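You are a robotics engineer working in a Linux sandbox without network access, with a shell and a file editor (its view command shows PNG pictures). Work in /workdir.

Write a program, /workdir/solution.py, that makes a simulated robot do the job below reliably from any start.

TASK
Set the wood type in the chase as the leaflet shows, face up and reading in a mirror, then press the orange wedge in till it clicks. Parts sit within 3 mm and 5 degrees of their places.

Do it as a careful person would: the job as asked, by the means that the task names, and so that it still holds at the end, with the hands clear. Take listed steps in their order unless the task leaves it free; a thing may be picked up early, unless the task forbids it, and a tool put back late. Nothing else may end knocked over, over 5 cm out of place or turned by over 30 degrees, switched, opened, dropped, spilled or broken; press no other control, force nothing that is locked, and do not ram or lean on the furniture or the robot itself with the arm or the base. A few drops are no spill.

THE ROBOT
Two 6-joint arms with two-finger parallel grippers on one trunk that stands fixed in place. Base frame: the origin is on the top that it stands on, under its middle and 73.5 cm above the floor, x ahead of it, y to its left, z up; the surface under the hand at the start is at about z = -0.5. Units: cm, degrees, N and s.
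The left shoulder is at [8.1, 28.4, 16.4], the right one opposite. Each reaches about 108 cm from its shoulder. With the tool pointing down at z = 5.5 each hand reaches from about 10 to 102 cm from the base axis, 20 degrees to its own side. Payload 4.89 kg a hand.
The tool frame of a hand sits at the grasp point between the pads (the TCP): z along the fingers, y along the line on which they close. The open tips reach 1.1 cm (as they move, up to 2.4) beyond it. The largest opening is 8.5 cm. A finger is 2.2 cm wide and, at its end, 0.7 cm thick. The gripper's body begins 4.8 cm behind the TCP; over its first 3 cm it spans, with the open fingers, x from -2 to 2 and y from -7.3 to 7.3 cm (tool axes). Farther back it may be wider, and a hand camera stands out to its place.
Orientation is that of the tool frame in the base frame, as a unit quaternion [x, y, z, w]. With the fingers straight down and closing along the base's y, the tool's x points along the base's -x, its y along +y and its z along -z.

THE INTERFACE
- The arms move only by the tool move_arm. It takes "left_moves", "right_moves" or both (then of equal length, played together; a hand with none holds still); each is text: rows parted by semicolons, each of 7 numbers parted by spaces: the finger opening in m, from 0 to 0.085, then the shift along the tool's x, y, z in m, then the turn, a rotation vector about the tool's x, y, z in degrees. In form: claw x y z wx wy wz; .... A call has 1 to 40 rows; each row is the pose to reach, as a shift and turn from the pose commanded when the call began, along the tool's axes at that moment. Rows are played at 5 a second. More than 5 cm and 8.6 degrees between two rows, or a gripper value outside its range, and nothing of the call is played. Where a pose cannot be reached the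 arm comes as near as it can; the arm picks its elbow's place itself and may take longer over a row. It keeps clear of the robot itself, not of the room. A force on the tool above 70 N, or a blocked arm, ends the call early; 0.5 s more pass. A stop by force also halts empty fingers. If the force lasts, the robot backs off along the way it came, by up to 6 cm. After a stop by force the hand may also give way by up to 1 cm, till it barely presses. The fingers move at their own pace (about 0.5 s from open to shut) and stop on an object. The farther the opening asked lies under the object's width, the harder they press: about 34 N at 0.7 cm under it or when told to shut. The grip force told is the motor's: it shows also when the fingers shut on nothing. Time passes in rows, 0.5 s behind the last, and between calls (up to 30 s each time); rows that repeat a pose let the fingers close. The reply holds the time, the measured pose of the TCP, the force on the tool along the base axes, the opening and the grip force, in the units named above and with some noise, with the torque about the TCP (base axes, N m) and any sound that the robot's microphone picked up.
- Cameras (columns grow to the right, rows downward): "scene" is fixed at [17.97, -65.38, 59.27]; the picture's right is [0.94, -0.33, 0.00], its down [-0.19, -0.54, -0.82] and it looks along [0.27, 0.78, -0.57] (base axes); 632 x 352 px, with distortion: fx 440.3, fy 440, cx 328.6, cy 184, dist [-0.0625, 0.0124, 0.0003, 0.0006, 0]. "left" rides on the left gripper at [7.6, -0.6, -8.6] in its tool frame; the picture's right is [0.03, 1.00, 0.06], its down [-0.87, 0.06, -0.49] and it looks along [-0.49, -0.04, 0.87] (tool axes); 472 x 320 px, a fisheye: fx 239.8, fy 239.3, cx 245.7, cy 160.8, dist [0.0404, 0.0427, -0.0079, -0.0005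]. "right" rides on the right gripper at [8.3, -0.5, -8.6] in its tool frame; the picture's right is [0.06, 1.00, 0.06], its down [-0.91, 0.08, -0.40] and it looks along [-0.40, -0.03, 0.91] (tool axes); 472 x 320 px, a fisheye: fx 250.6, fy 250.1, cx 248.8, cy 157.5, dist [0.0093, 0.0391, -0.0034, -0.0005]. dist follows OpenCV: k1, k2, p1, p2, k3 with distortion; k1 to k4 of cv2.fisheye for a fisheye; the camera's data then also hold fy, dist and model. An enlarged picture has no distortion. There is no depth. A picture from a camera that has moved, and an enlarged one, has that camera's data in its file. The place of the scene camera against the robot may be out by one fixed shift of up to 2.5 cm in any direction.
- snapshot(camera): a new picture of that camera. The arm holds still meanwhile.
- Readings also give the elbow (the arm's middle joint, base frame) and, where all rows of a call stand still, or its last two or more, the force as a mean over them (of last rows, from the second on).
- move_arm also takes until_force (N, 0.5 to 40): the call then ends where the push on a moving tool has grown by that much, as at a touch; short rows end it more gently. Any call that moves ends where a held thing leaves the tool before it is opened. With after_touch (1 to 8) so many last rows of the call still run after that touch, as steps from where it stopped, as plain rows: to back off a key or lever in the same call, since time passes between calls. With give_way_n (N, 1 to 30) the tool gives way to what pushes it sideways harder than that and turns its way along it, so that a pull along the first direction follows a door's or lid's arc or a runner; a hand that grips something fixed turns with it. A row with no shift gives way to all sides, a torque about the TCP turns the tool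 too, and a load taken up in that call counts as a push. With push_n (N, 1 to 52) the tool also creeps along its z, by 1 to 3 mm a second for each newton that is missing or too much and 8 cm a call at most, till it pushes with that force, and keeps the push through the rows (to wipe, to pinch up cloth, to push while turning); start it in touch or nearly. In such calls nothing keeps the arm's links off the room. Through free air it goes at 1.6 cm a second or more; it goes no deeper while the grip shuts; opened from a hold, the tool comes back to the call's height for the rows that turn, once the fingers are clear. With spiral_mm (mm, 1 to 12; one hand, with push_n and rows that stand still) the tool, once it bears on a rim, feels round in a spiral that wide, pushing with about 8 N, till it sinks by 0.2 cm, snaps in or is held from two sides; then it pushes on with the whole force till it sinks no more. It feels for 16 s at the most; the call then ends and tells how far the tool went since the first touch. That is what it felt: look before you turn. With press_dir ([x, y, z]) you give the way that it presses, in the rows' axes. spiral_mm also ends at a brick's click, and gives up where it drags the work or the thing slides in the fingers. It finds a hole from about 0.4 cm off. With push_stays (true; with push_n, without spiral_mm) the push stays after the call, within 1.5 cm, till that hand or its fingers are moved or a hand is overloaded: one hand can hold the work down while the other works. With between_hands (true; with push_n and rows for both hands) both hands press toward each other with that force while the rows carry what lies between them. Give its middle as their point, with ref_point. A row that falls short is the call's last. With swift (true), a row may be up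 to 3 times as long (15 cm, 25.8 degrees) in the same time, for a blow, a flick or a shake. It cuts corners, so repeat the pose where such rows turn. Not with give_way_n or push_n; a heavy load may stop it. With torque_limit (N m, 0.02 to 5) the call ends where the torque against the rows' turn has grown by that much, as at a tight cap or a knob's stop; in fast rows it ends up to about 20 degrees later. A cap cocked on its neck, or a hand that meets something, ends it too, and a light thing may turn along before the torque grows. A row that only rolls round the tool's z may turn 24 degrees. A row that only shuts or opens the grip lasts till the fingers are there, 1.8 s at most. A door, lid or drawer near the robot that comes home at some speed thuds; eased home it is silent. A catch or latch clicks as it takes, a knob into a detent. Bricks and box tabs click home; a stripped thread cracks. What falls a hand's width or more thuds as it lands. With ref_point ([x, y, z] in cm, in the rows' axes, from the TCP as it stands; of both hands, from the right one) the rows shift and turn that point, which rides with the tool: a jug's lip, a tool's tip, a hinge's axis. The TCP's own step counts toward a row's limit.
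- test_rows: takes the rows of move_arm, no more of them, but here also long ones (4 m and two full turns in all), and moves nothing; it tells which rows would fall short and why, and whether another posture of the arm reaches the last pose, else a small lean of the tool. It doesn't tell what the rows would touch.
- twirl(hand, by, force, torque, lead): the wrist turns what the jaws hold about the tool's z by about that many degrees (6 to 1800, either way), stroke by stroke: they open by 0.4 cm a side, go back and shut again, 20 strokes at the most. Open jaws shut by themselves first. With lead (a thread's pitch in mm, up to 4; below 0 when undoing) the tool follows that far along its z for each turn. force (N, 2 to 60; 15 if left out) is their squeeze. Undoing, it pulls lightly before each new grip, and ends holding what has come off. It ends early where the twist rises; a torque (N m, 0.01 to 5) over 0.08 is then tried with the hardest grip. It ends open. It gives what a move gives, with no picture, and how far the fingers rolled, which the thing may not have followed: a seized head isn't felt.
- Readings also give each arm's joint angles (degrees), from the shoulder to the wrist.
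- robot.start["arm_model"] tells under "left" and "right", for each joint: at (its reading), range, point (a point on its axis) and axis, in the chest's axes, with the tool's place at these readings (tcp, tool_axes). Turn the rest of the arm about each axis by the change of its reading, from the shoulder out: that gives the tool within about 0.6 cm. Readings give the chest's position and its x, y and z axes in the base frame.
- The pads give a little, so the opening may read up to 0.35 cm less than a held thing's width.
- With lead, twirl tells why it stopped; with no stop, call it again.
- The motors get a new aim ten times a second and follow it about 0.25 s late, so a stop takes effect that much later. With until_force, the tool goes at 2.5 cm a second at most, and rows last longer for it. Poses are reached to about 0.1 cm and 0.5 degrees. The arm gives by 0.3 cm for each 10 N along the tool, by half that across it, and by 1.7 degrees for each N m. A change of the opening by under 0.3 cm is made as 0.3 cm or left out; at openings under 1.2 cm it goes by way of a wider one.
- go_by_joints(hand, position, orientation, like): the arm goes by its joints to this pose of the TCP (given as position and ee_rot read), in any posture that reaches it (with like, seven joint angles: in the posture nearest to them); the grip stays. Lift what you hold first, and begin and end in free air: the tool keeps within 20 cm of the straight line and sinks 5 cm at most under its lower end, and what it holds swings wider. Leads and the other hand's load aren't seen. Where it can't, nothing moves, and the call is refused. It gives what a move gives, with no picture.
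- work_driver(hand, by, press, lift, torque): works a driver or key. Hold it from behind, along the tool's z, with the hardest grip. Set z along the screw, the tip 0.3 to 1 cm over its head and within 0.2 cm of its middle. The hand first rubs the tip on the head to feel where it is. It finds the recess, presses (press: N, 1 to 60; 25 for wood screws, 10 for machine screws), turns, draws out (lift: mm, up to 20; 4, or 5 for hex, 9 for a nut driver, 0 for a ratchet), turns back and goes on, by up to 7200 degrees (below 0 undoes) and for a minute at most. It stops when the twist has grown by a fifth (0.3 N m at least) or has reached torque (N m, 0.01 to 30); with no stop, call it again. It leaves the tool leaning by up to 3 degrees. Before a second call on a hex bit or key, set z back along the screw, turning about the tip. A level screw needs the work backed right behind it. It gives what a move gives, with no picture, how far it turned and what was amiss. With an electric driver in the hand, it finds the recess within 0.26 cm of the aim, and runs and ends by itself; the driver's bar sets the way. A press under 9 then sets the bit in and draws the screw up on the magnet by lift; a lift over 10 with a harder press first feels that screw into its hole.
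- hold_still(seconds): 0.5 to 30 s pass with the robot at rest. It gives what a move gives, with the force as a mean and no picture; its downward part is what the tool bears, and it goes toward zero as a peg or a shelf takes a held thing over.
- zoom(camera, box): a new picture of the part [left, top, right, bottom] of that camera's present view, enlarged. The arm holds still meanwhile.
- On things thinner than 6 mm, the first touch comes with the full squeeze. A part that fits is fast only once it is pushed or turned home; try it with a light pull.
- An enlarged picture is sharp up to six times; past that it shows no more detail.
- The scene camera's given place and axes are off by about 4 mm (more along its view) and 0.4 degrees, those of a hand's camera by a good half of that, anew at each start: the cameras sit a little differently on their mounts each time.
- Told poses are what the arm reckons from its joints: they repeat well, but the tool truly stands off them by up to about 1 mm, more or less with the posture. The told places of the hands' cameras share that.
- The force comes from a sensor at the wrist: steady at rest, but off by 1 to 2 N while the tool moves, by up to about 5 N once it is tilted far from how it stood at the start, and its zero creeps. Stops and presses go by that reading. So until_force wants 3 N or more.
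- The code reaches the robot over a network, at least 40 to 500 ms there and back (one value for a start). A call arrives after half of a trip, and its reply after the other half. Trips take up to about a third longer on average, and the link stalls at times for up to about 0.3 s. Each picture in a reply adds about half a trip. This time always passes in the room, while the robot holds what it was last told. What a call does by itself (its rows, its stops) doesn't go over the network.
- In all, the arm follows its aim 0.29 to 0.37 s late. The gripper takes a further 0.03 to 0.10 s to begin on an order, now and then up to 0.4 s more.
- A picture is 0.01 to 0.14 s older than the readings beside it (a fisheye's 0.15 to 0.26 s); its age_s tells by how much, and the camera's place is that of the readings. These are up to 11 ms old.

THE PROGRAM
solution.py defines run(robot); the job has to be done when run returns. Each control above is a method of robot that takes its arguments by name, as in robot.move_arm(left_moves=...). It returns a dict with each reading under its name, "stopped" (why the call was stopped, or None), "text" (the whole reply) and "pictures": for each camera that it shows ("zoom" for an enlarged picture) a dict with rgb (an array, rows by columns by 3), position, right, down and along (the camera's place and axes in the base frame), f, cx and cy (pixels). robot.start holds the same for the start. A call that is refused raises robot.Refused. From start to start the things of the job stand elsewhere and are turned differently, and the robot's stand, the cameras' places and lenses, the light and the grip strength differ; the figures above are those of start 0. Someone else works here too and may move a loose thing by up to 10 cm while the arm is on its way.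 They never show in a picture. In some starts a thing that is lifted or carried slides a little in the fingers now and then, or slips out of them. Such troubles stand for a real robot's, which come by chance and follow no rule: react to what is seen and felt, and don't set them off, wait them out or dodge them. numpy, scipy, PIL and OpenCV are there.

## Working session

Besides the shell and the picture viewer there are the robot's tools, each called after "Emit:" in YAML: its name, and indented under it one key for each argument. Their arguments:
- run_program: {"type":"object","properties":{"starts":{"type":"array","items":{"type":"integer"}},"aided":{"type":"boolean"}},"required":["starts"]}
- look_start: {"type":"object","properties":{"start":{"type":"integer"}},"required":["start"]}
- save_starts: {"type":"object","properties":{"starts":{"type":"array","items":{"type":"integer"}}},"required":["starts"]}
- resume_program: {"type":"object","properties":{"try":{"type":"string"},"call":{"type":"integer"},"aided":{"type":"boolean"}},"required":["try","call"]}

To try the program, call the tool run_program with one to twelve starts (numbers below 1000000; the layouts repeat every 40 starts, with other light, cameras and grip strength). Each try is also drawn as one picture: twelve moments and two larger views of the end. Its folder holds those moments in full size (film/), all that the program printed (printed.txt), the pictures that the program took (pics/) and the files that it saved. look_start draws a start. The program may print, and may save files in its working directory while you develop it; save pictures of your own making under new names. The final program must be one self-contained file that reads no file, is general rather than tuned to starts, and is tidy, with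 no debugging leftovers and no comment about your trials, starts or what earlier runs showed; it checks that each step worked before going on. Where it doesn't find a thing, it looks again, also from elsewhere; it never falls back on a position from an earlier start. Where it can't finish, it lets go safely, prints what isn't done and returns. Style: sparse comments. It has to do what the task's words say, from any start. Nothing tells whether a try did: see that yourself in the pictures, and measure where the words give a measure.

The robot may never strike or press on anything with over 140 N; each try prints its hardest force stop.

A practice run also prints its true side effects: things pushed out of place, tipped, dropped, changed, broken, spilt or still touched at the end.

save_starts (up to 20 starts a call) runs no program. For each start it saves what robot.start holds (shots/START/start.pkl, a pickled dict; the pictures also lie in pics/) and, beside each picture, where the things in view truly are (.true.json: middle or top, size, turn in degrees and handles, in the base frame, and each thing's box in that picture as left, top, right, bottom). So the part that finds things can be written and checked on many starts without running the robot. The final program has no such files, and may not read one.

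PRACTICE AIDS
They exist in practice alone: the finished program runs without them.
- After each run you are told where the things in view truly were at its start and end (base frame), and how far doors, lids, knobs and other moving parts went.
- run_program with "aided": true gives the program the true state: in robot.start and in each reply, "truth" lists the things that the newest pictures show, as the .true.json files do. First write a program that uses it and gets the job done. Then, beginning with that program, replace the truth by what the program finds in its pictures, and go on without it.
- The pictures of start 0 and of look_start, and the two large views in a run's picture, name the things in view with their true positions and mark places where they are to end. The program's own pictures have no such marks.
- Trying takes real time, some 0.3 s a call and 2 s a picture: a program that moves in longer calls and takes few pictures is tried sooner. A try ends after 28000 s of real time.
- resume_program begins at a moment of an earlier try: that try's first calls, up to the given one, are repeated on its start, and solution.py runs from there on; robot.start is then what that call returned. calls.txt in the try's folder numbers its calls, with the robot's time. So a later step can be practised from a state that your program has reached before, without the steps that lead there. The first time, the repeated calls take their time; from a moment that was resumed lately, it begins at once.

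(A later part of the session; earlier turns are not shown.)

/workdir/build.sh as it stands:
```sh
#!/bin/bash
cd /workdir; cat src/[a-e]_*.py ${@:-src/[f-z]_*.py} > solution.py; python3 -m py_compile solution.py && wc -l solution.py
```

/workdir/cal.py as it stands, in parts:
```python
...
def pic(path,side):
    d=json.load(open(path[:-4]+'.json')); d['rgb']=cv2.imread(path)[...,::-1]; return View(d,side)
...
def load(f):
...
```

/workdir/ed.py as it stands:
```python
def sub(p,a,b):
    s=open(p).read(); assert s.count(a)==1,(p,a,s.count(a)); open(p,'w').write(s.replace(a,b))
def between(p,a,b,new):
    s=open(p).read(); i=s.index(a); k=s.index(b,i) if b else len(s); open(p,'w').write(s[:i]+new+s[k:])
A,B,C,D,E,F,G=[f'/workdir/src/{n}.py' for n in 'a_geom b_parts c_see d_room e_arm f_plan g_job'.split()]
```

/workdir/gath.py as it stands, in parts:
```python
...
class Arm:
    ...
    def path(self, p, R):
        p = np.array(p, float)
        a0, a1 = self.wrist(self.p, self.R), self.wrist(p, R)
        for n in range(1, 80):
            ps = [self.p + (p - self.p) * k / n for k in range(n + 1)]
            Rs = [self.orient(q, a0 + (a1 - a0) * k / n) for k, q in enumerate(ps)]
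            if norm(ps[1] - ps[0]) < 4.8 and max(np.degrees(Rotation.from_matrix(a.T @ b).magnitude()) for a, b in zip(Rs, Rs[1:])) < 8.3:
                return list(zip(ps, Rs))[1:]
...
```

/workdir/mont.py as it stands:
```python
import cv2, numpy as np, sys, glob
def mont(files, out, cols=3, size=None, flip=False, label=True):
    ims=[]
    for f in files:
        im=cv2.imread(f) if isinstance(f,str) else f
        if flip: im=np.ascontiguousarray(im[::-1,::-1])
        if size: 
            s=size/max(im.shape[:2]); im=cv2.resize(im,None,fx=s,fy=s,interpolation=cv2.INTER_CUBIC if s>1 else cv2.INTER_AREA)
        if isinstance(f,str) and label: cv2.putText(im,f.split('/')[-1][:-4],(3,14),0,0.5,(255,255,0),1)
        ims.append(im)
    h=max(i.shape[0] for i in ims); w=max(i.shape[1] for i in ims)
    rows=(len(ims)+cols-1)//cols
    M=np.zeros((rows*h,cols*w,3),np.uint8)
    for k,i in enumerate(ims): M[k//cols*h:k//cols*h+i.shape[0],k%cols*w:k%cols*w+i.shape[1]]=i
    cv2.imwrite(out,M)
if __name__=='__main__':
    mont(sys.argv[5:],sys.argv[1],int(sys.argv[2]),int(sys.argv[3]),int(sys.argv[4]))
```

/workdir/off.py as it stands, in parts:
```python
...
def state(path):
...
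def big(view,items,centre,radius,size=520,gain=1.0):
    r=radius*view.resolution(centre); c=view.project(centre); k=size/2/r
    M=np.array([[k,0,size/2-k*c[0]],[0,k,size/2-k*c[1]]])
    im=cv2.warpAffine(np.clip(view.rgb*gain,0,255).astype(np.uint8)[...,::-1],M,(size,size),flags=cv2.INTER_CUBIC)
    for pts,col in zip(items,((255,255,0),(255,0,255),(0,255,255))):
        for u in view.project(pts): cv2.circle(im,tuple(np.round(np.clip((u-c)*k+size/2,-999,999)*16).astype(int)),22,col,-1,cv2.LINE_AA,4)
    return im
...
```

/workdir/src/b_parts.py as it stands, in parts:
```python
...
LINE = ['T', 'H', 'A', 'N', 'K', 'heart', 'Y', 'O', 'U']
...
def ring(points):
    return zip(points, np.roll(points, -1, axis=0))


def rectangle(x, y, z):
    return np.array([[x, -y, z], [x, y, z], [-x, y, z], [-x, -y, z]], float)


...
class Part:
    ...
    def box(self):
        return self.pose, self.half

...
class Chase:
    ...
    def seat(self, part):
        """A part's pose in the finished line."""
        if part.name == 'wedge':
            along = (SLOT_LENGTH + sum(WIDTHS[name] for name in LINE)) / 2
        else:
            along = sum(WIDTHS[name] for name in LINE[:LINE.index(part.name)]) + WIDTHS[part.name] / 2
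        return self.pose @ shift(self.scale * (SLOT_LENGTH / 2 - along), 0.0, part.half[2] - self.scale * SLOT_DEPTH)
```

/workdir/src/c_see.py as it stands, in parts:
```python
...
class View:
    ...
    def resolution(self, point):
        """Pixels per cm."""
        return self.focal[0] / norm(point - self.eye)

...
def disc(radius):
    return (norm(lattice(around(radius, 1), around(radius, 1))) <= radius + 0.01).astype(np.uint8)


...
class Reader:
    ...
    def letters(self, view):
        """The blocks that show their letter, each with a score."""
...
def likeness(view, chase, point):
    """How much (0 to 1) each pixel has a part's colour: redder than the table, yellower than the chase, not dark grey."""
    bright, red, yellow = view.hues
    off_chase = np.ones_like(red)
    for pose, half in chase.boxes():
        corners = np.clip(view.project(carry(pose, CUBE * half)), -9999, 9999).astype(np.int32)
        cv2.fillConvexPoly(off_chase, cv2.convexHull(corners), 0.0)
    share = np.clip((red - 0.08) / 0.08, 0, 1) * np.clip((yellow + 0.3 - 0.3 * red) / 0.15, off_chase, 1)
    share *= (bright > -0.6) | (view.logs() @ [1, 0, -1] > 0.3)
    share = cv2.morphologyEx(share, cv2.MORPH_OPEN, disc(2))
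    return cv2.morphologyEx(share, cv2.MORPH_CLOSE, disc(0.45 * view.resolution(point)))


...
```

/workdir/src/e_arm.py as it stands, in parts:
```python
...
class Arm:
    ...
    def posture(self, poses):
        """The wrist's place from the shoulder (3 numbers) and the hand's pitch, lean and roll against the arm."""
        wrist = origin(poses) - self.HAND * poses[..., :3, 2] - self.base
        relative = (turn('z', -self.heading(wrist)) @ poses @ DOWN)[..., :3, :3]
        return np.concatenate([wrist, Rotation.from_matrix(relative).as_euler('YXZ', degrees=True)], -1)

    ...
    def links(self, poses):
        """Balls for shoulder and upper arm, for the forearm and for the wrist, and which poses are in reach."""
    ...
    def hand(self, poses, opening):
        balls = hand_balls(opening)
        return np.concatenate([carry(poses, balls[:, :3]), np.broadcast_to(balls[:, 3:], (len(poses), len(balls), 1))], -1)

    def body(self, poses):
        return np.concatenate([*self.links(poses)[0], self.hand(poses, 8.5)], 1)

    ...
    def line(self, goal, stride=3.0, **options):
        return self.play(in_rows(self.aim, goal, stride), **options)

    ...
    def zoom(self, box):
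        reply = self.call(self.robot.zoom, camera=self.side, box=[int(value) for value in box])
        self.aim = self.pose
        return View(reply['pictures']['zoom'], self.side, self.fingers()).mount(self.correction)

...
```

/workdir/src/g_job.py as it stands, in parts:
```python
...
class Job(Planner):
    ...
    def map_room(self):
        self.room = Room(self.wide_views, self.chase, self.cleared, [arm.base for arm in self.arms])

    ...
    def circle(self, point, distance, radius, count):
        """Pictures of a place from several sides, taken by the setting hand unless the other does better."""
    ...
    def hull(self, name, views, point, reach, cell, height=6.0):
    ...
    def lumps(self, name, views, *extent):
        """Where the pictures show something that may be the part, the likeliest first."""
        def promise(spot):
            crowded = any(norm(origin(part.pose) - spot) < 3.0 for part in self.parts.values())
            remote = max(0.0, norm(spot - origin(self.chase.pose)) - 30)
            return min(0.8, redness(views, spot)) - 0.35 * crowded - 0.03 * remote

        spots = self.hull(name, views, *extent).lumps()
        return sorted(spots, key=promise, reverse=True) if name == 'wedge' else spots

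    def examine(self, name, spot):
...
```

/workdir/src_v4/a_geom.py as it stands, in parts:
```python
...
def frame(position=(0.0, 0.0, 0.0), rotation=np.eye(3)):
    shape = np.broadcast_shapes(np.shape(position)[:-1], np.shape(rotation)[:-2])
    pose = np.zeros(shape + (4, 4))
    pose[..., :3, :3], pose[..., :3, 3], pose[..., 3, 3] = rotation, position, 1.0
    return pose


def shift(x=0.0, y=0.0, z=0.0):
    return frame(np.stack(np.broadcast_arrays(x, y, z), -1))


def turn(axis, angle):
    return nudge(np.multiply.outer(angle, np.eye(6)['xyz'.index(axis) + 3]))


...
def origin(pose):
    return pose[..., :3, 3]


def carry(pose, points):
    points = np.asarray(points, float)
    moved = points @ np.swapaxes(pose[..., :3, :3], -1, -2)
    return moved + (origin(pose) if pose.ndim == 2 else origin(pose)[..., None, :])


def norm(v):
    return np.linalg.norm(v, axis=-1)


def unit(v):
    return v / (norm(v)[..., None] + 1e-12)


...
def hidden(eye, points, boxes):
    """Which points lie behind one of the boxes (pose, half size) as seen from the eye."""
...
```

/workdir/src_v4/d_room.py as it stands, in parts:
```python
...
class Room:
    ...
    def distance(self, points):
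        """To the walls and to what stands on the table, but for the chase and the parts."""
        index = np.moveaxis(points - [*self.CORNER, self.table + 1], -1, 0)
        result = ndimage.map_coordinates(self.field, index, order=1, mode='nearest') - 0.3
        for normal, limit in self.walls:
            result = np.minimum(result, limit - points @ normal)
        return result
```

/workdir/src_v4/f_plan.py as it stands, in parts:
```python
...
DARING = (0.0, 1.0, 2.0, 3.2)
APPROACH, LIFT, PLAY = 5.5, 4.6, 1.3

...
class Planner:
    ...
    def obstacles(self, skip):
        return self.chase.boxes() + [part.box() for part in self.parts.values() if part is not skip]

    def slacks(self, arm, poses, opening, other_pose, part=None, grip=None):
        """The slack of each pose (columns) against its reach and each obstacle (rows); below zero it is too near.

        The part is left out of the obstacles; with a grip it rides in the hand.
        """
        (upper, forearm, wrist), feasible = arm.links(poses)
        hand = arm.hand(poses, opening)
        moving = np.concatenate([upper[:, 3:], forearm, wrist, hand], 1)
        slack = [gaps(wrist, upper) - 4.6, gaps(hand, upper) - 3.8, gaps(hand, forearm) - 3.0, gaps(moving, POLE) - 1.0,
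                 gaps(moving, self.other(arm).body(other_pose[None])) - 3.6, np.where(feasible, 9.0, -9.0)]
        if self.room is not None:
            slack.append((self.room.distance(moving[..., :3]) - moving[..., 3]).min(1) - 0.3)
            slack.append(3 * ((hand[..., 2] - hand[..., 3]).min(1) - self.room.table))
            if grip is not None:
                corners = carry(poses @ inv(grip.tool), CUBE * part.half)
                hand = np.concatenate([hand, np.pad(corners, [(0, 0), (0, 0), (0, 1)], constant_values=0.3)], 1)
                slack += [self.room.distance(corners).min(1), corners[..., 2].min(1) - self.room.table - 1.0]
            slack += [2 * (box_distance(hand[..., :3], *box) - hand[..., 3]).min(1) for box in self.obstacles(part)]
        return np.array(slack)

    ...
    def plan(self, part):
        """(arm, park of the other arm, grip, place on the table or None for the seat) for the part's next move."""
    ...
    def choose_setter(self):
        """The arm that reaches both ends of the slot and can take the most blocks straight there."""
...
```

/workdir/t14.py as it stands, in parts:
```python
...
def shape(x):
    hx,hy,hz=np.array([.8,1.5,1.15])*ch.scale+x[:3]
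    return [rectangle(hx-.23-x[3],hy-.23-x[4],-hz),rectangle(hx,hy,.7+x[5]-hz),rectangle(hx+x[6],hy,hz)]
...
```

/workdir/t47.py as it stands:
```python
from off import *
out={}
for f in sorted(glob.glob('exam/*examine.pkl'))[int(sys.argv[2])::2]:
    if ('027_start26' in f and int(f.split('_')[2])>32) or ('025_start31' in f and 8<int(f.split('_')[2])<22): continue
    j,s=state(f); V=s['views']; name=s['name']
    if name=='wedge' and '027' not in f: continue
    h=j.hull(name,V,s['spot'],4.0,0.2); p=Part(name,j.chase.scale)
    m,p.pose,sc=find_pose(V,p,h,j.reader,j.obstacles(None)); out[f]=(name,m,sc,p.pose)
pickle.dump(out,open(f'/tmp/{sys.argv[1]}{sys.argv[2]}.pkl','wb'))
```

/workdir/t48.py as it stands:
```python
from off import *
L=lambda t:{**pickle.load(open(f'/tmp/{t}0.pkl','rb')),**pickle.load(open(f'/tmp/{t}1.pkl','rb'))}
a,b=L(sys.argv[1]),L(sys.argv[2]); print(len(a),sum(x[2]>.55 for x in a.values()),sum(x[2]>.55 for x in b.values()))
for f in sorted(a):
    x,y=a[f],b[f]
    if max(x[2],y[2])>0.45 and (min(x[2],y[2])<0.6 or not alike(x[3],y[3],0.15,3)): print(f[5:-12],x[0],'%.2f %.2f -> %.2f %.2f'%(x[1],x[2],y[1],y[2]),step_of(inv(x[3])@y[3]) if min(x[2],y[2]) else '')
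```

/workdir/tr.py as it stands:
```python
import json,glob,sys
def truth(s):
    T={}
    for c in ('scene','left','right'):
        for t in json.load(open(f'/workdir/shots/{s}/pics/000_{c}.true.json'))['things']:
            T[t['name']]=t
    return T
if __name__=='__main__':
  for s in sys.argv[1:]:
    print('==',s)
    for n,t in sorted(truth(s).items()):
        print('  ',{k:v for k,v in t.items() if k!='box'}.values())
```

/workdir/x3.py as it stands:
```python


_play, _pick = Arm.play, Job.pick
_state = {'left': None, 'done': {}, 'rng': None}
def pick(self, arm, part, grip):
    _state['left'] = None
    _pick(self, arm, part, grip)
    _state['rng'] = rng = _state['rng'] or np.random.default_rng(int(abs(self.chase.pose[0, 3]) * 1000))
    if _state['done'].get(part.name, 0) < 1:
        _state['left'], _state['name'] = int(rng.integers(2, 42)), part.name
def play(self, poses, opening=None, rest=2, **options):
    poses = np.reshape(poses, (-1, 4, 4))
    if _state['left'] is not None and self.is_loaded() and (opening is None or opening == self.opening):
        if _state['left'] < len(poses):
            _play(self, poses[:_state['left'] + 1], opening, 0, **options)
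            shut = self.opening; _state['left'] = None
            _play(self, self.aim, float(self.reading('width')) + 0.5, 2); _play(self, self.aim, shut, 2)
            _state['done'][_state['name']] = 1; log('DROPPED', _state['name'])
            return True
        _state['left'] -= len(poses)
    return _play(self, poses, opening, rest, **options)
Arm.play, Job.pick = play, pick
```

```bash
cd /workdir && ./build.sh; cat > dl.sh <<'E'
python lg.py $1 | sed 's/DROPPED \([A-Za-z]*\)|\(SHORT[^|]*|\)\?LOST [A-Za-z]* it left the fingers|search [A-Za-z]*/\n  D \1/g; s/ up \[[^]]*\]//g; s/|ex [EL] [0-9.]*//g' | cut -c1-330
E
sh dl.sh 028
```

```text
1767 solution.py
028_start3 right 6 1.0|ex wedge 0.98|
  D T|ex T 0.18|ex T 0.9|
  D H|ex H 0.8|H:rR36|H! stopped in row 6 (right hand): the arm was blocked (forearm on something outside); the co|H put [0.55, 0.56, 1.44, -0.3, 0.61, 0.28] [-0.4, 0|H! stopped in row 11 (right hand): the arm was blocked (forearm on something outside); the c|TROUBLE H there was no room to set it down|H:rR36|DROPPED A|A down [[-
  D N|TROUBLE N it was not gripped|LOST N moved|search N|
  D K|ex K 0.87|K:lR44|NOROUTE left [14.89, -0.22, 54.19] [5.44, 13.47, 6.31]|TROUBLE K no clear way for the left arm|K:lR37|NOROUTE left [14.89, -0.22, 54.19] [6.14, 13.71, 6.94]|TROUBLE K no clear way for the left arm|K:lR51|NOROUTE left [14.89, -0.22, 54.19] [4.82, 13.25, 5.67]|TROUBLE K no clear way for the left arm|K:rR29|K
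  D O|SHORT left [14.4, 0.16, 54.7] [14.89, -0.22, 54.19]|circle 3/4|ex O 0.44|ex O 0.89|DROPPED U|
  D wedge|ex wedge 0.96|FINAL [] -0.09..0.01 press 13.5
028_start25 right 6 1.0|ex wedge 0.96|T:rR15|
  D T|T:rR15|
  D H|ex H 0.25|ex H 0.86|H:rR2|
  D A|
  D N|ex N 0.2|ex N 0.2|ex N 0.92|K:rR0|DROPPED K|K put [-0.01, 0.0, 1.14, 0.08, -0.47, -0.1] [-0.8, |LOST K it left the fingers|search K|heart:rR50|LOST heart moved|search heart|heart:rR15|DROPPED heart|heart put [0.07, 0.01, 1.24, 0.08, -0.15, -0.22] [-0.8,|LOST heart it left the fingers|search heart|Y:rR15|
  D Y|ex Y 0.18|ex Y 0.27|ex Y 0.87|
  D O|ex O 0.13|ex O 0.32|ex O 0.9|O:rR23|U:rR40|
  D U|
  D wedge|ex wedge 0.93|FINAL [] -0.06..0.02 press 22.0
028_start29 right 6 1.0|ex wedge 0.98|DROPPED T|DROPPED H|A:rR40|LOST A moved|search A|A:rR50|DROPPED A|
  D N|ex N 0.86|hold N 0.73/0.78|
  D K|ex K 0.78|K:rR44|hold K 0.73/0.78|
  D heart|
  D Y|
  D O|ex O 0.87|
  D U|
  D wedge|ex wedge 1.0|FINAL [] -0.06..-0.01 press 46.5
028_start38 left 6 1.0|ex wedge 0.96|DROPPED T|
  D H|ex H 0.14|ex H 0.21|ex H 0.25|ex H 0.23|ex H 0.32|ex H 0.9|A:lR50!|DROPPED A|A put [0.07, 0.05, 0.42, -0.09, 0.12, 0.09] [0.7, 0|N! stopped in row 7 (left hand): the held thing left the tool; the commanded pose is now the|
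  D N|
  D K|DROPPED heart|heart down [[-0.64, -0.03, 1.22]|LOST heart it left the fingers|search heart|ex heart 0.35|ex heart 0.15|ex heart 0.28|ex heart 0.09|ex heart 0.17|ex heart 0.42|ex heart 0.16|ex heart 0.41|ex heart 0.14|ex heart 0.16|ex heart 0.22|ex heart 0.35|ex heart 0.18|ex heart 0.15|ex heart 0.36|ex heart 0.28|ex heart 
```

```bash
cd /workdir; grep -n -B7 -A12 "forearm on something" runs/028_start3/log.txt | cut -c1-250 | head -30; grep -A8 "DROPPED heart" runs/028_start38/log.txt | cut -c1-160; for d in runs/028*; do for f in $d/*examine.pkl $d/*search.pkl; do cp $f exam/$(basename $d)_$(basename $f); done; done; cp runs/028_start3/*stock.pkl stock/3.pkl; python - <<'E'
import pickle,glob
for f in sorted(glob.glob('/workdir/exam/028_start38*'))[:18]:
    s=pickle.load(open(f,'rb')); print(f[-15:],s['name'],end='; ')
E
head -3 runs/028_start3/calls.txt; ls runs/028_start3/film
```

```text
39- circle right [36.75, 14.5, 0.45] 21.0 4 4
40- examine H [36.75, 14.5, 0.45] 0.8 1.33 [36.53, 14.54, 0.55] 0.38 up [-1.0, -0.0, 0.04]
41- examine L [36.75, 14.5, 0.45] 0.59 0.99 [36.57, 14.47, 0.64] 0.38 up [-0.13, -0.0, -0.99]
42-H right [30.0, 2.0, 0.52] at [36.53, 14.54, 0.55] tilt 35.66 dare 0.0 t 376.7
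43- confirm H 0.8 None 1.0 [0.01, -0.01, 0.06, -0.36, 0.47, -0.12]
44- pick [-0.03, -0.02, -0.01] w 3.0 2.98 56.7 [-0.2, -1.9, -0.1]
45- hold 0.87 [0.02, -0.01, -0.09, 0.03, 1.8, 0.12] rival 0.87 [0.02, -0.01, -0.11, 0.04, 1.87, 0.12] 
46:  ! stopped in row 6 (right hand): the arm was blocked (forearm on something outside); the commanded pose is now the measured one {'the right forearm leant on something, up to 77 N': ''} []
47- put [0.55, 0.56, 1.44, -0.3, 0.61, 0.28] [-0.4, 0.3, 1.4]
48:  ! stopped in row 11 (right hand): the arm was blocked (forearm on something outside); the commanded pose is now the measured one {'the right forearm leant on something, up to 77 N': ''} []
49- hold 0.88 [0.05, 0.02, -0.08, 0.01, 0.28, 0.03] rival 0.99 [0.05, 0.02, -0.08, -0.05, 0.03, 0.02] 
50- put [0.03, -0.04, -0.06, 0.11, 0.34, 0.18] [0.4, -2.2, 0.8]
51-TROUBLE H there was no room to set it down
52-H right [36.0, 5.0, 0.52] at [36.52, 14.6, 0.54] tilt 36.13 dare 0.0 t 443.3
53- confirm H 0.81 None 1.0 [0.0, -0.04, 0.06, -0.03, 0.54, -0.01]
54- pick [-0.07, -0.05, 0.03] w 3.0 2.98 60.9 [0.5, -2.0, -0.5]
55- hold 0.87 [0.05, 0.02, -0.03, 0.03, 0.61, 0.11] rival 0.87 [0.05, 0.02, -0.04, 0.03, 0.63, 0.11] 
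56- put [0.05, -0.01, 0.04, 0.18, 0.03, -0.21] [-0.1, 1.0, 2.1]
57-H right seat at [36.0, 5.0, 0.52] tilt 0.0 dare 0.0 t 468.8
58- confirm H 0.92 0.87 1.0 [0.04, 0.0, 0.0, 0.06, -0.11, -0.24]
59- pick [0.04, -0.0, -0.04] w 3.0 2.98 61.5 [0.1, 0.5, 0.8]
60- hold 0.98 [0.04, 0.01, -0.09, -0.06, -0.38, 0.04] rival 0.97 [0.06, 0.01, -0.11, -0.06, -0.42, 0.04] 
DROPPED heart
 down [-0.62, -0.04, 1.38] [-0.64, -0.03, 1.22] [0.5, -0.6, 0.8] RIM
LOST heart it left the fingers
search heart [36.34, 44.26, 4.69]
 circle left [36.34, 44.26, 0.06] 32.0 3 3
 circle left [33.74, 32.86, 3.26] 21.0 4 4
 examine heart [33.74, 32.86, 3.26] 0.35 0.89 [34.43, 34.73, 3.24] 0.42 up [-0.09, 0.05, 0.99]
 circle left [46.14, 34.06, 2.46] 21.0 4 4
 examine heart [46.14, 34.06, 2.46] 0.15 0.72 [47.59, 33.79, 1.81] 0.44 up [0.07, 1.0, -0.05]
_02_examine.pkl wedge; 8_03_search.pkl H; _04_examine.pkl H; _05_examine.pkl H; _06_examine.pkl H; 8_07_search.pkl H; 8_08_search.pkl H; _09_examine.pkl H; _10_examine.pkl H; _11_examine.pkl H; 8_12_search.pkl N; 8_13_search.pkl K; 8_14_search.pkl heart; _15_examine.pkl heart; _16_examine.pkl heart; _17_examine.pkl heart; 8_18_search.pkl heart; _19_examine.pkl heart; 1 1.7 s move_arm
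2 3.3 s move_arm
3 3.4 s test_rows
00_0s.png
01_49s.png
02_117s.png
03_173s.png
04_283s.png
05_399s.png
06_613s.png
07_850s.png
08_1050s.png
09_1230s.png
10_1513s.png
11_1701s.png
```

```bash
cd /workdir && awk '$2>380 && $2<445' runs/028_start3/calls.txt | tr '\n' ';' | sed 's/ s move_arm//g'; ls runs/028_start3/pics | grep png | awk -F_ '$1>200 && $1<270' | tr '\n' ' '
```

```text
223 390.7 s test_rows;224 390.9 s test_rows;225 394.2;226 394.3 s test_rows;227 399.5;228 404.1;229 404.2 s zoom;230 406.4;231 408.5;232 410.3;233 411.9;234 412.0 s test_rows;235 416.5;236 416.6 s zoom;237 419.3;238 421.8;239 425.2;240 426.8;241 428.8;242 428.9 s test_rows;243 433.4;244 433.6 s zoom;245 436.0;246 438.2;247 440.0;248 441.9;249 443.3;250 444.3 s test_rows;203_zoom.png 209_zoom.png 229_zoom.png 233_zoom.png 237_zoom.png 245_zoom.png 248_zoom.png 251_zoom.png 255_zoom.png 263_zoom.png 
```

View /workdir/runs/028_start3/film/05_399s.png

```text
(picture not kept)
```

```bash
cd /workdir && cat > t50.py <<'E'
from cal import *
j,s=state(sorted(glob.glob('runs/028_start3/0[67]_*.pkl'))[0]); a=j.arms[1]
v=pic('runs/028_start3/pics/233_zoom.png','right'); pose=shift(z=-3.2)@v.told@inv(a.bracket); print(pose, a.posture(pose))
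(u,f,w),ok=a.links(pose[None]); B=np.concatenate([f[0,-3:],w[0]])
t=truth(3)['type leaflet']; print(t); P=frame(t['centre'])@turn('z',t['yaw'])
print(np.c_[B,j.room.distance(B[:,:3])-B[:,3],carry(inv(P),B[:,:3])])
im=cv2.applyColorMap((j.room.heights*8).astype(np.uint8),cv2.COLORMAP_JET); im=cv2.resize(im,None,fx=5,fy=5,interpolation=0)
px=lambda p:tuple(((p[:2]-j.room.CORNER+0.5)*5)[::-1].astype(int))
for p,q in ring(carry(P,rectangle(t['size'][0]/2,t['size'][1]/2,0))): cv2.line(im,px(p),px(q),(255,255,255))
for b in a.body(pose[None])[0]: cv2.circle(im,px(b),int(b[3]*5),(200,200,200))
cv2.imwrite('/tmp/a.png',im)
E
python t50.py
```

```text
[[-1.   -0.   -0.   27.43]
 [-0.    1.   -0.01  9.94]
 [ 0.   -0.01 -1.   17.1 ]
 [ 0.    0.    0.    1.  ]] [ 21.51  52.08  24.91   0.34  -0.05 -53.73]
{'name': 'type leaflet', 'centre': [52.3, 5.3, 12.2], 'size': [40.4, 18.5, 25.5], 'yaw': -81.0, 'tilt': 0, 'foot_top_z': [-0.5, 25.0], 'box': [146, -4, 483, 195]}
[[ 25.82 -13.72  46.1    4.1   33.07  14.65 -29.13  33.9 ]
 [ 28.83  -9.61  43.73   4.1   29.48  11.06 -25.51  31.53]
 [ 31.84  -5.5   41.36   4.1   25.08   7.47 -21.89  29.16]
 [ 33.62  -6.8   41.36   4.2   23.7    9.03 -20.34  29.16]
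 [ 27.16  -2.08  41.36   4.2   28.56   3.35 -25.98  29.16]
 [ 21.59   2.    41.36   4.2   32.84  -1.54 -30.84  29.16]
 [ 24.55   6.03  41.33   4.1   29.95  -5.07 -27.3   29.13]
 [ 27.51  10.08  43.3    4.2   27.48  -8.6  -23.74  31.1 ]
 [ 27.49  10.05  38.3    4.2   25.22  -8.58 -23.76  26.1 ]]
```

View /tmp/a.png

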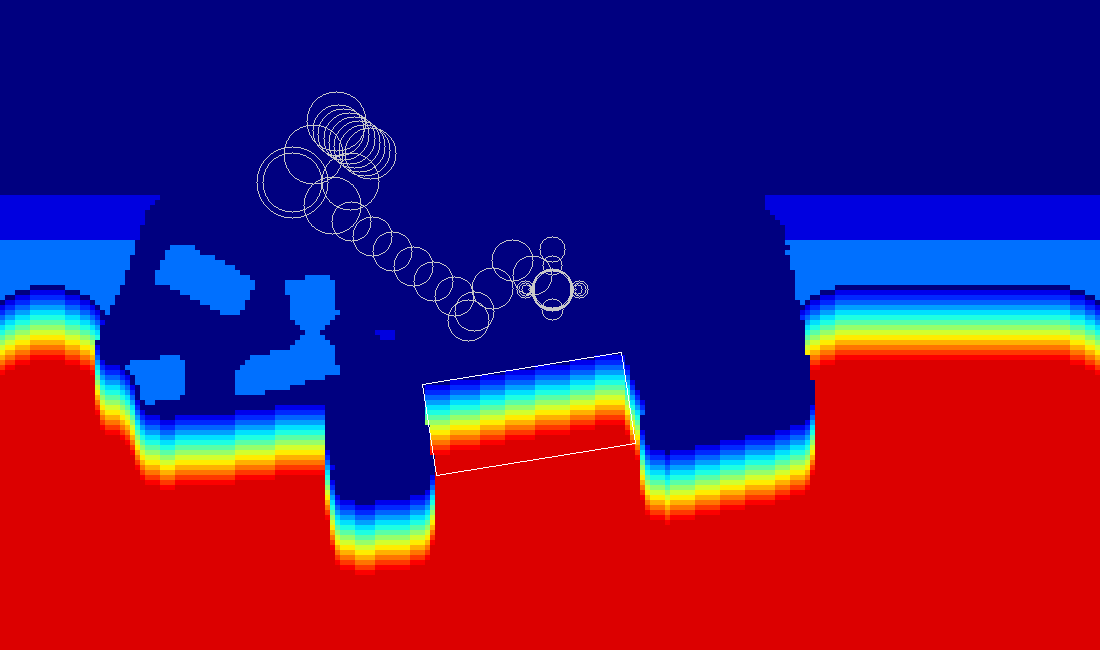

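```bash
cd /workdir && cat >> cal.py <<'E'
def zoom_of(d,call):
    z=[int(l.split()[0]) for l in open(d+'/calls.txt') if 'zoom' in l]
    return sorted(glob.glob(d+'/pics/*zoom.png'),key=lambda f:int(os.path.basename(f).split('_')[0]))[z.index(call)]
E
sed -i "s#pic('runs/028_start3/pics/233_zoom.png','right')#pic(zoom_of('runs/028_start3',236),'right')#" t50.py; sed -i "s#cv2.imwrite('/tmp/a.png',im)#cv2.imwrite('/tmp/a.png',im[50:550,200:800])#" t50.py; python t50.py
```

```text
[[ 0.08  0.99  0.1  29.69]
 [ 0.61 -0.13  0.78  0.02]
 [ 0.79  0.   -0.62  3.52]
 [ 0.    0.    0.    1.  ]] [  21.29   23.18    2.11  -32.     43.12 -132.35]
{'name': 'type leaflet', 'centre': [52.3, 5.3, 12.2], 'size': [40.4, 18.5, 25.5], 'yaw': -81.0, 'tilt': 0, 'foot_top_z': [-0.5, 25.0], 'box': [146, -4, 483, 195]}
[[ 24.96 -33.5   24.42   4.1   13.61  34.05 -33.08  12.22]
 [ 24.6  -33.65  18.81   4.1    8.04  34.14 -33.46   6.61]
 [ 24.24 -33.8   13.21   4.1    2.52  34.23 -33.84   1.01]
 [ 25.07 -35.84  13.21   4.2    2.25  36.37 -33.33   1.01]
 [ 22.04 -28.43  13.21   4.2    5.12  28.58 -35.16   1.01]
 [ 19.43 -22.04  13.21   4.2   10.74  21.86 -36.74   1.01]
 [ 23.36 -20.44  15.86   4.1   12.33  20.89 -32.61   3.66]
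 [ 27.08 -20.39  19.74   4.2   14.48  21.43 -28.92   7.54]
 [ 27.58 -16.5   16.65   4.2   12.91  17.66 -27.82   4.45]]
```

View /tmp/a.png

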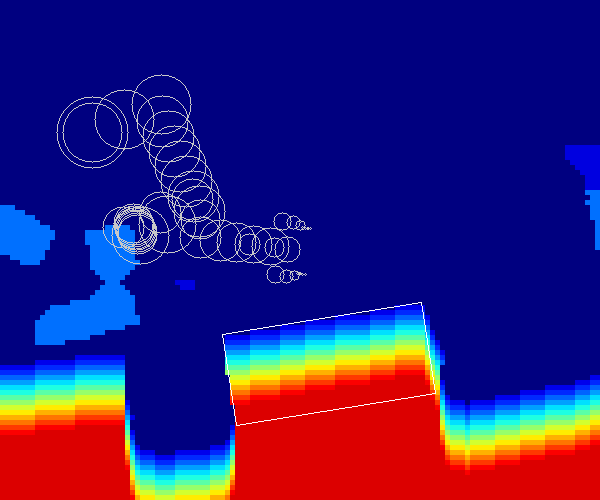

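```bash
cd /workdir && python - <<'E'
from off import *
H={}
for n in range(40):
    T=truth(n); tb=min(t['foot_top_z'][0] for k,t in T.items() if 'letter' in k)
    for k,t in T.items():
        if 'type block' not in k and 'foot_top_z' in t: H.setdefault(k,[]).append(round(t['foot_top_z'][1]-tb,1))
for k,v in H.items(): print(k,len(v),min(v),max(v))
E
python - <<'E'
from off import *
j,s=state('exam/028_start38_14_search.pkl'); p=np.array([36.3,44.2,1.5])
print(j.lumps('heart',s['views'],s['spot'],13.0,0.4))
ims=[big(v,[],p,6,380) for v in s['views']]
for v in s['views']:
    print([(q.name,round(q.score,2)) for q in j.reader.letters(v)])
    L=likeness(v,j.chase,s['spot']); v.rgb=v.rgb*(0.3+0.7*L[...,None]); ims.append(big(v,[],p,6,380))
mont(ims,'/tmp/a.png',3)
E
```

```text
lock wedge 40 1.5 1.8
type leaflet 34 24.7 28.7
yellow ribbon spool 34 5.6 6.8
blue ribbon spool 26 5.7 6.7
spool rest 19 1.6 1.9
dispenser leaflet 4 24.9 28.4
red ribbon spool 14 5.7 6.7
dispenser cheek 14 6.4 7.4
slotted rack 1 1.6 1.6
[[33.74 32.86  3.26]
 [46.14 34.06  2.46]
 [34.94 39.26  3.26]
 [24.14 42.06  2.46]
 [36.14 54.06  4.06]
 [41.34 32.06  1.26]
 [34.14 56.06  1.66]
 [42.54 35.26  4.06]
 [40.14 52.86  2.06]]
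[('O', 0.81), ('T', 0.76), ('H', 0.75), ('A', 0.69), ('Y', 0.87), ('N', 0.75), ('K', 0.76), ('heart', 0.82)]
[('T', 0.69), ('H', 0.7), ('A', 0.73), ('N', 0.76), ('K', 0.79), ('heart', 0.73), ('U', 0.83)]
[('T', 0.73), ('H', 0.69), ('A', 0.7), ('Y', 0.83), ('N', 0.66), ('K', 0.68), ('heart', 0.75)]
```

View /tmp/a.png

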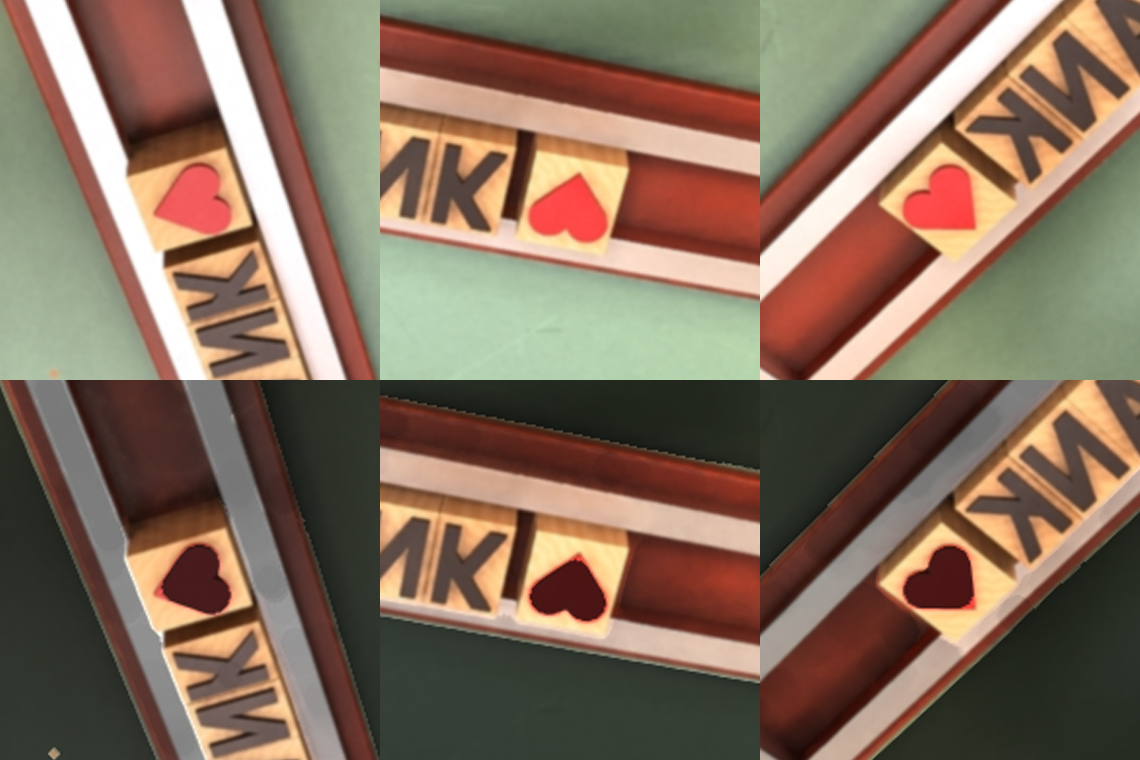

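```bash
cd /workdir && export OMP_NUM_THREADS=1 OPENBLAS_NUM_THREADS=1; cp runs/027_start37/01_stock.pkl stock/37.pkl; cat > t51.py <<'E'
from off import *
for f in sorted(glob.glob('stock/*.pkl'),key=lambda f:int(f[6:-4]))[int(sys.argv[1])::2]:
    j,s=state(f); j.wide_views=[v for v in s['views'] if v.fisheye is not None]; j.cleared=[p.box() for p in j.parts.values()]; j.map_room(); j.choose_setter(); out=[]
    for n in LINE:
        if n not in j.parts: continue
        p=j.parts[n]; j.failed=[]
        try:
            arm,park,grip,place=j.plan(p)
            if place is not None or j.daring: out.append(f"{n}:{arm.side[0]}{np.degrees(np.arccos(min(1,-(p.pose@grip.tool)[2,2]))):.0f}"+'!'*int(j.daring))
        except Trouble: out.append(n+':FAIL')
        p.pose=j.chase.seat(p); p.seated=True
    print(f[6:-4],j.setter.side[0],*out)
E
(python t51.py 0 > /tmp/p0 & python t51.py 1 > /tmp/p1; wait); sort -n /tmp/p0 /tmp/p1 > /tmp/plan_old
python - <<'E'
from ed import *
sub(F,"""            slack.append((self.room.distance(moving[..., :3]) - moving[..., 3]).min(1) - 0.3)
""","""            moving[:, :-hand.shape[1], 2] -= HEADROOM
            slack.append((self.room.distance(moving[..., :3]) - moving[..., 3]).min(1) - 0.3)
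""")
sub(F,"APPROACH, LIFT, PLAY = 5.5, 4.6, 1.3","APPROACH, LIFT, PLAY, HEADROOM = 5.5, 4.6, 1.3, 4.5")
sub(C,"""    return cv2.morphologyEx(share, cv2.MORPH_CLOSE, disc(0.45 * view.resolution(point)))
""","""    holes, _ = ndimage.label(cv2.morphologyEx(share, cv2.MORPH_CLOSE, disc(0.2 * view.resolution(point))) < 0.5)
    share[(np.bincount(holes.ravel())[holes] < 4.5 * view.resolution(point) ** 2) & (holes > 0) & (bright > -1.3)] = 1.0
    return cv2.morphologyEx(share, cv2.MORPH_CLOSE, disc(0.45 * view.resolution(point)))
""")
sub(G,"""        spots = self.hull(name, views, *extent).lumps()
        return sorted(spots, key=promise, reverse=True) if name == 'wedge' else spots
""","""        def unexplained(spot):
            beyond = [spot[None] + 6.0 * unit(spot - view.eye) for view in views]
            return -sum(hidden(view.eye, point, self.obstacles(None)[3:])[0] for view, point in zip(views, beyond)) // 2

        return sorted(self.hull(name, views, *extent).lumps(), key=promise if name == 'wedge' else unexplained, reverse=True)
""")
sub(G,"return -sum(hidden(view.eye, point, self.obstacles(None)[3:])[0] for view, point in zip(views, beyond)) // 2","return not all(hidden(view.eye, point, self.obstacles(None)[3:]) for view, point in zip(views, beyond))")
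E
(python t51.py 0 > /tmp/p0 & python t51.py 1 > /tmp/p1; wait); sort -n /tmp/p0 /tmp/p1 > /tmp/plan_new; diff /tmp/plan_old /tmp/plan_new; grep -c . /tmp/plan_new; grep "FAIL\|!" /tmp/plan_new
cat > t52.py <<'E'
from off import *
fs=sorted(glob.glob('exam/*.pkl')); S={f:pickle.load(open(f,'rb')) for f in fs}
for f in S: S[f]={k:S[f].get(k) for k in('name','pose','spot')}
for i,f in enumerate(fs):
    same=lambda g:g.split('_')[:2]==f.split('_')[:2] and S[g]['name']==S[f]['name']
    if 'search' not in f or (i and same(fs[i-1])): continue
    seq=list(itertools.takewhile(same,fs[i:]))
    if 'examine' not in seq[-1]: continue
    goal=origin(S[seq[-1]]['pose']) if S[seq[-1]]['pose'] is not None else np.zeros(3)
    if '028_start38' in f and S[f]['name']=='heart': goal=np.array([36.3,44.2,1.1])
    if '027_start26' in f and S[f]['name']=='N': goal=np.array([27.9,7.2,1.0])
    j,s=state(f); L=j.lumps(s['name'],s['views'],s['spot'],13.0,0.4)
    print(f[5:-11].replace('start',''),s['name'],([norm(p-goal)<2 for p in L]+[True]).index(True),'/',len(L),end='; ')
E
python t52.py
```

```text
3c3
< 2 r
---
> 2 l
9,10c9,10
< 8 l H:l15
< 9 l T:l15 H:l0
---
> 8 l H:l15 N:l28
> 9 r H:r0 N:r28
21c21
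< 20 r
---
> 20 l heart:l15 O:l15
25,26c25,26
< 24 l A:l28 Y:l15
< 25 r T:r15 heart:r50 Y:r15 U:r40
---
> 24 r Y:r15
> 25 r T:r15 heart:r15 Y:r15 U:r40
30c30
< 29 r A:r40
---
> 29 r A:r40 N:r50 Y:r40
40
4 l O:l50!! U:l28
12 l O:l50!!
13 l T:l15 H:l15! heart:l28 O:l15
32 r H:r50!!
38 l A:l50! O:l28
025_25_08 heart 9 / 9; 025_30_11 wedge 0 / 10; 025_31_27 heart 0 / 16; 026_38_03 A 2 / 12; 027_26_03 T 0 / 11; 027_26_05 H 0 / 9; 027_26_09 A 0 / 11; 027_28_03 T 0 / 15; 027_28_06 H 0 / 7; 027_28_08 A 0 / 7; 027_28_10 N 0 / 6; 027_28_13 K 0 / 6; 027_28_17 heart 0 / 7; 027_28_20 Y 0 / 9; 027_28_22 O 0 / 5; 027_35_03 T 0 / 4; 027_35_06 H 0 / 4; 027_35_10 A 7 / 7; 027_35_15 K 0 / 5; 027_35_20 heart 0 / 6; 027_35_22 Y 0 / 6; 027_35_26 O 0 / 8; 027_35_29 U 1 / 5; 027_35_32 wedge 0 / 5; 027_37_03 T 0 / 7; 027_37_05 H 0 / 7; 027_37_08 A 0 / 7; 027_37_10 N 0 / 6; 027_37_14 K 0 / 7; 027_37_16 heart 0 / 6; 027_37_18 Y 0 / 6; 027_37_20 O 0 / 5; 027_37_22 U 0 / 4; 027_37_25 wedge 0 / 4; 028_25_04 H 0 / 14; 028_25_08 N 0 / 9; 028_25_16 Y 0 / 8; 028_25_20 O 1 / 7; 028_25_25 wedge 0 / 11; 028_29_05 N 0 / 8; 028_29_08 K 0 / 7; 028_29_13 O 0 / 5; 028_29_16 wedge 0 / 8; 028_38_03 H 1 / 13; 028_38_14 heart 1 / 11; 028_3_03 T 0 / 7; 028_3_06 H 0 / 15; 028_3_09 A 0 / 7; 028_3_17 K 0 / 18; 028_3_24 O 0 / 5; 028_3_28 wedge 0 / 6; 
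```

```bash
cd /workdir && export OMP_NUM_THREADS=1 OPENBLAS_NUM_THREADS=1; python - <<'E'
from ed import *
sub(F,"""            moving[:, :-hand.shape[1], 2] -= HEADROOM
""","""            moving = np.concatenate([moving, wrist - [0, 0, HEADROOM, 0]], 1)
""")
E
(python t51.py 0 > /tmp/p0 & python t51.py 1 > /tmp/p1; wait); sort -n /tmp/p0 /tmp/p1 > /tmp/plan_new; diff /tmp/plan_old /tmp/plan_new
cp /tmp/new0.pkl /tmp/old0.pkl; cp /tmp/new1.pkl /tmp/old1.pkl; sed -i "s/if ('027_start26' in f/if ('028_start38' in f and int(f.split('_')[2])>30) or ('027_start26' in f/" t47.py
(python t47.py new 0 & python t47.py new 1; wait); python t48.py old new; python - <<'E'
import pickle
b={**pickle.load(open('/tmp/new0.pkl','rb')),**pickle.load(open('/tmp/new1.pkl','rb'))}
print(sorted(round(float(x[2]),2) for x in b.values() if x[2]>0.35))
E
```

```text
26c26
< 25 r T:r15 heart:r50 Y:r15 U:r40
---
> 25 r T:r15 heart:r15 Y:r15 U:r40
61 39 52
027_start26_06 H 1.21 0.81 -> 1.23 0.83 [  -0.01    0.01    0.01    0.75   -0.3  -179.97]
027_start26_17 N 1.34 0.83 -> 1.32 0.81 [   0.01    0.01   -0.     -0.4    -0.17 -179.79]
027_start35_07 H 1.73 0.84 -> 1.72 0.83 [  -0.      0.      0.01    0.13    0.18 -180.  ]
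027_start37_11 N 1.25 0.85 -> 1.29 0.89 [  -0.     -0.      0.01    0.75    0.02 -179.99]
027_start37_21 O 1.33 0.86 -> 1.35 0.86 [ -0.01   0.    -0.    -0.09   0.04 179.87]
[0.38, 0.4, 0.42, 0.54, 0.77, 0.78, 0.78, 0.79, 0.8, 0.8, 0.8, 0.81, 0.81, 0.81, 0.82, 0.82, 0.82, 0.82, 0.83, 0.83, 0.83, 0.83, 0.83, 0.84, 0.84, 0.84, 0.85, 0.85, 0.85, 0.86, 0.86, 0.86, 0.86, 0.87, 0.87, 0.87, 0.87, 0.87, 0.88, 0.88, 0.88, 0.89, 0.89, 0.9, 0.9, 0.9, 0.91, 0.91, 0.92, 0.92, 0.92, 0.92, 0.93, 0.94, 0.97, 0.98]
```

```bash
cd /workdir && rm -rf src_v4 && cp -r src src_v4 && ./build.sh src/f_plan.py src/g_job.py x3.py
```

```text
1795 solution.py
```

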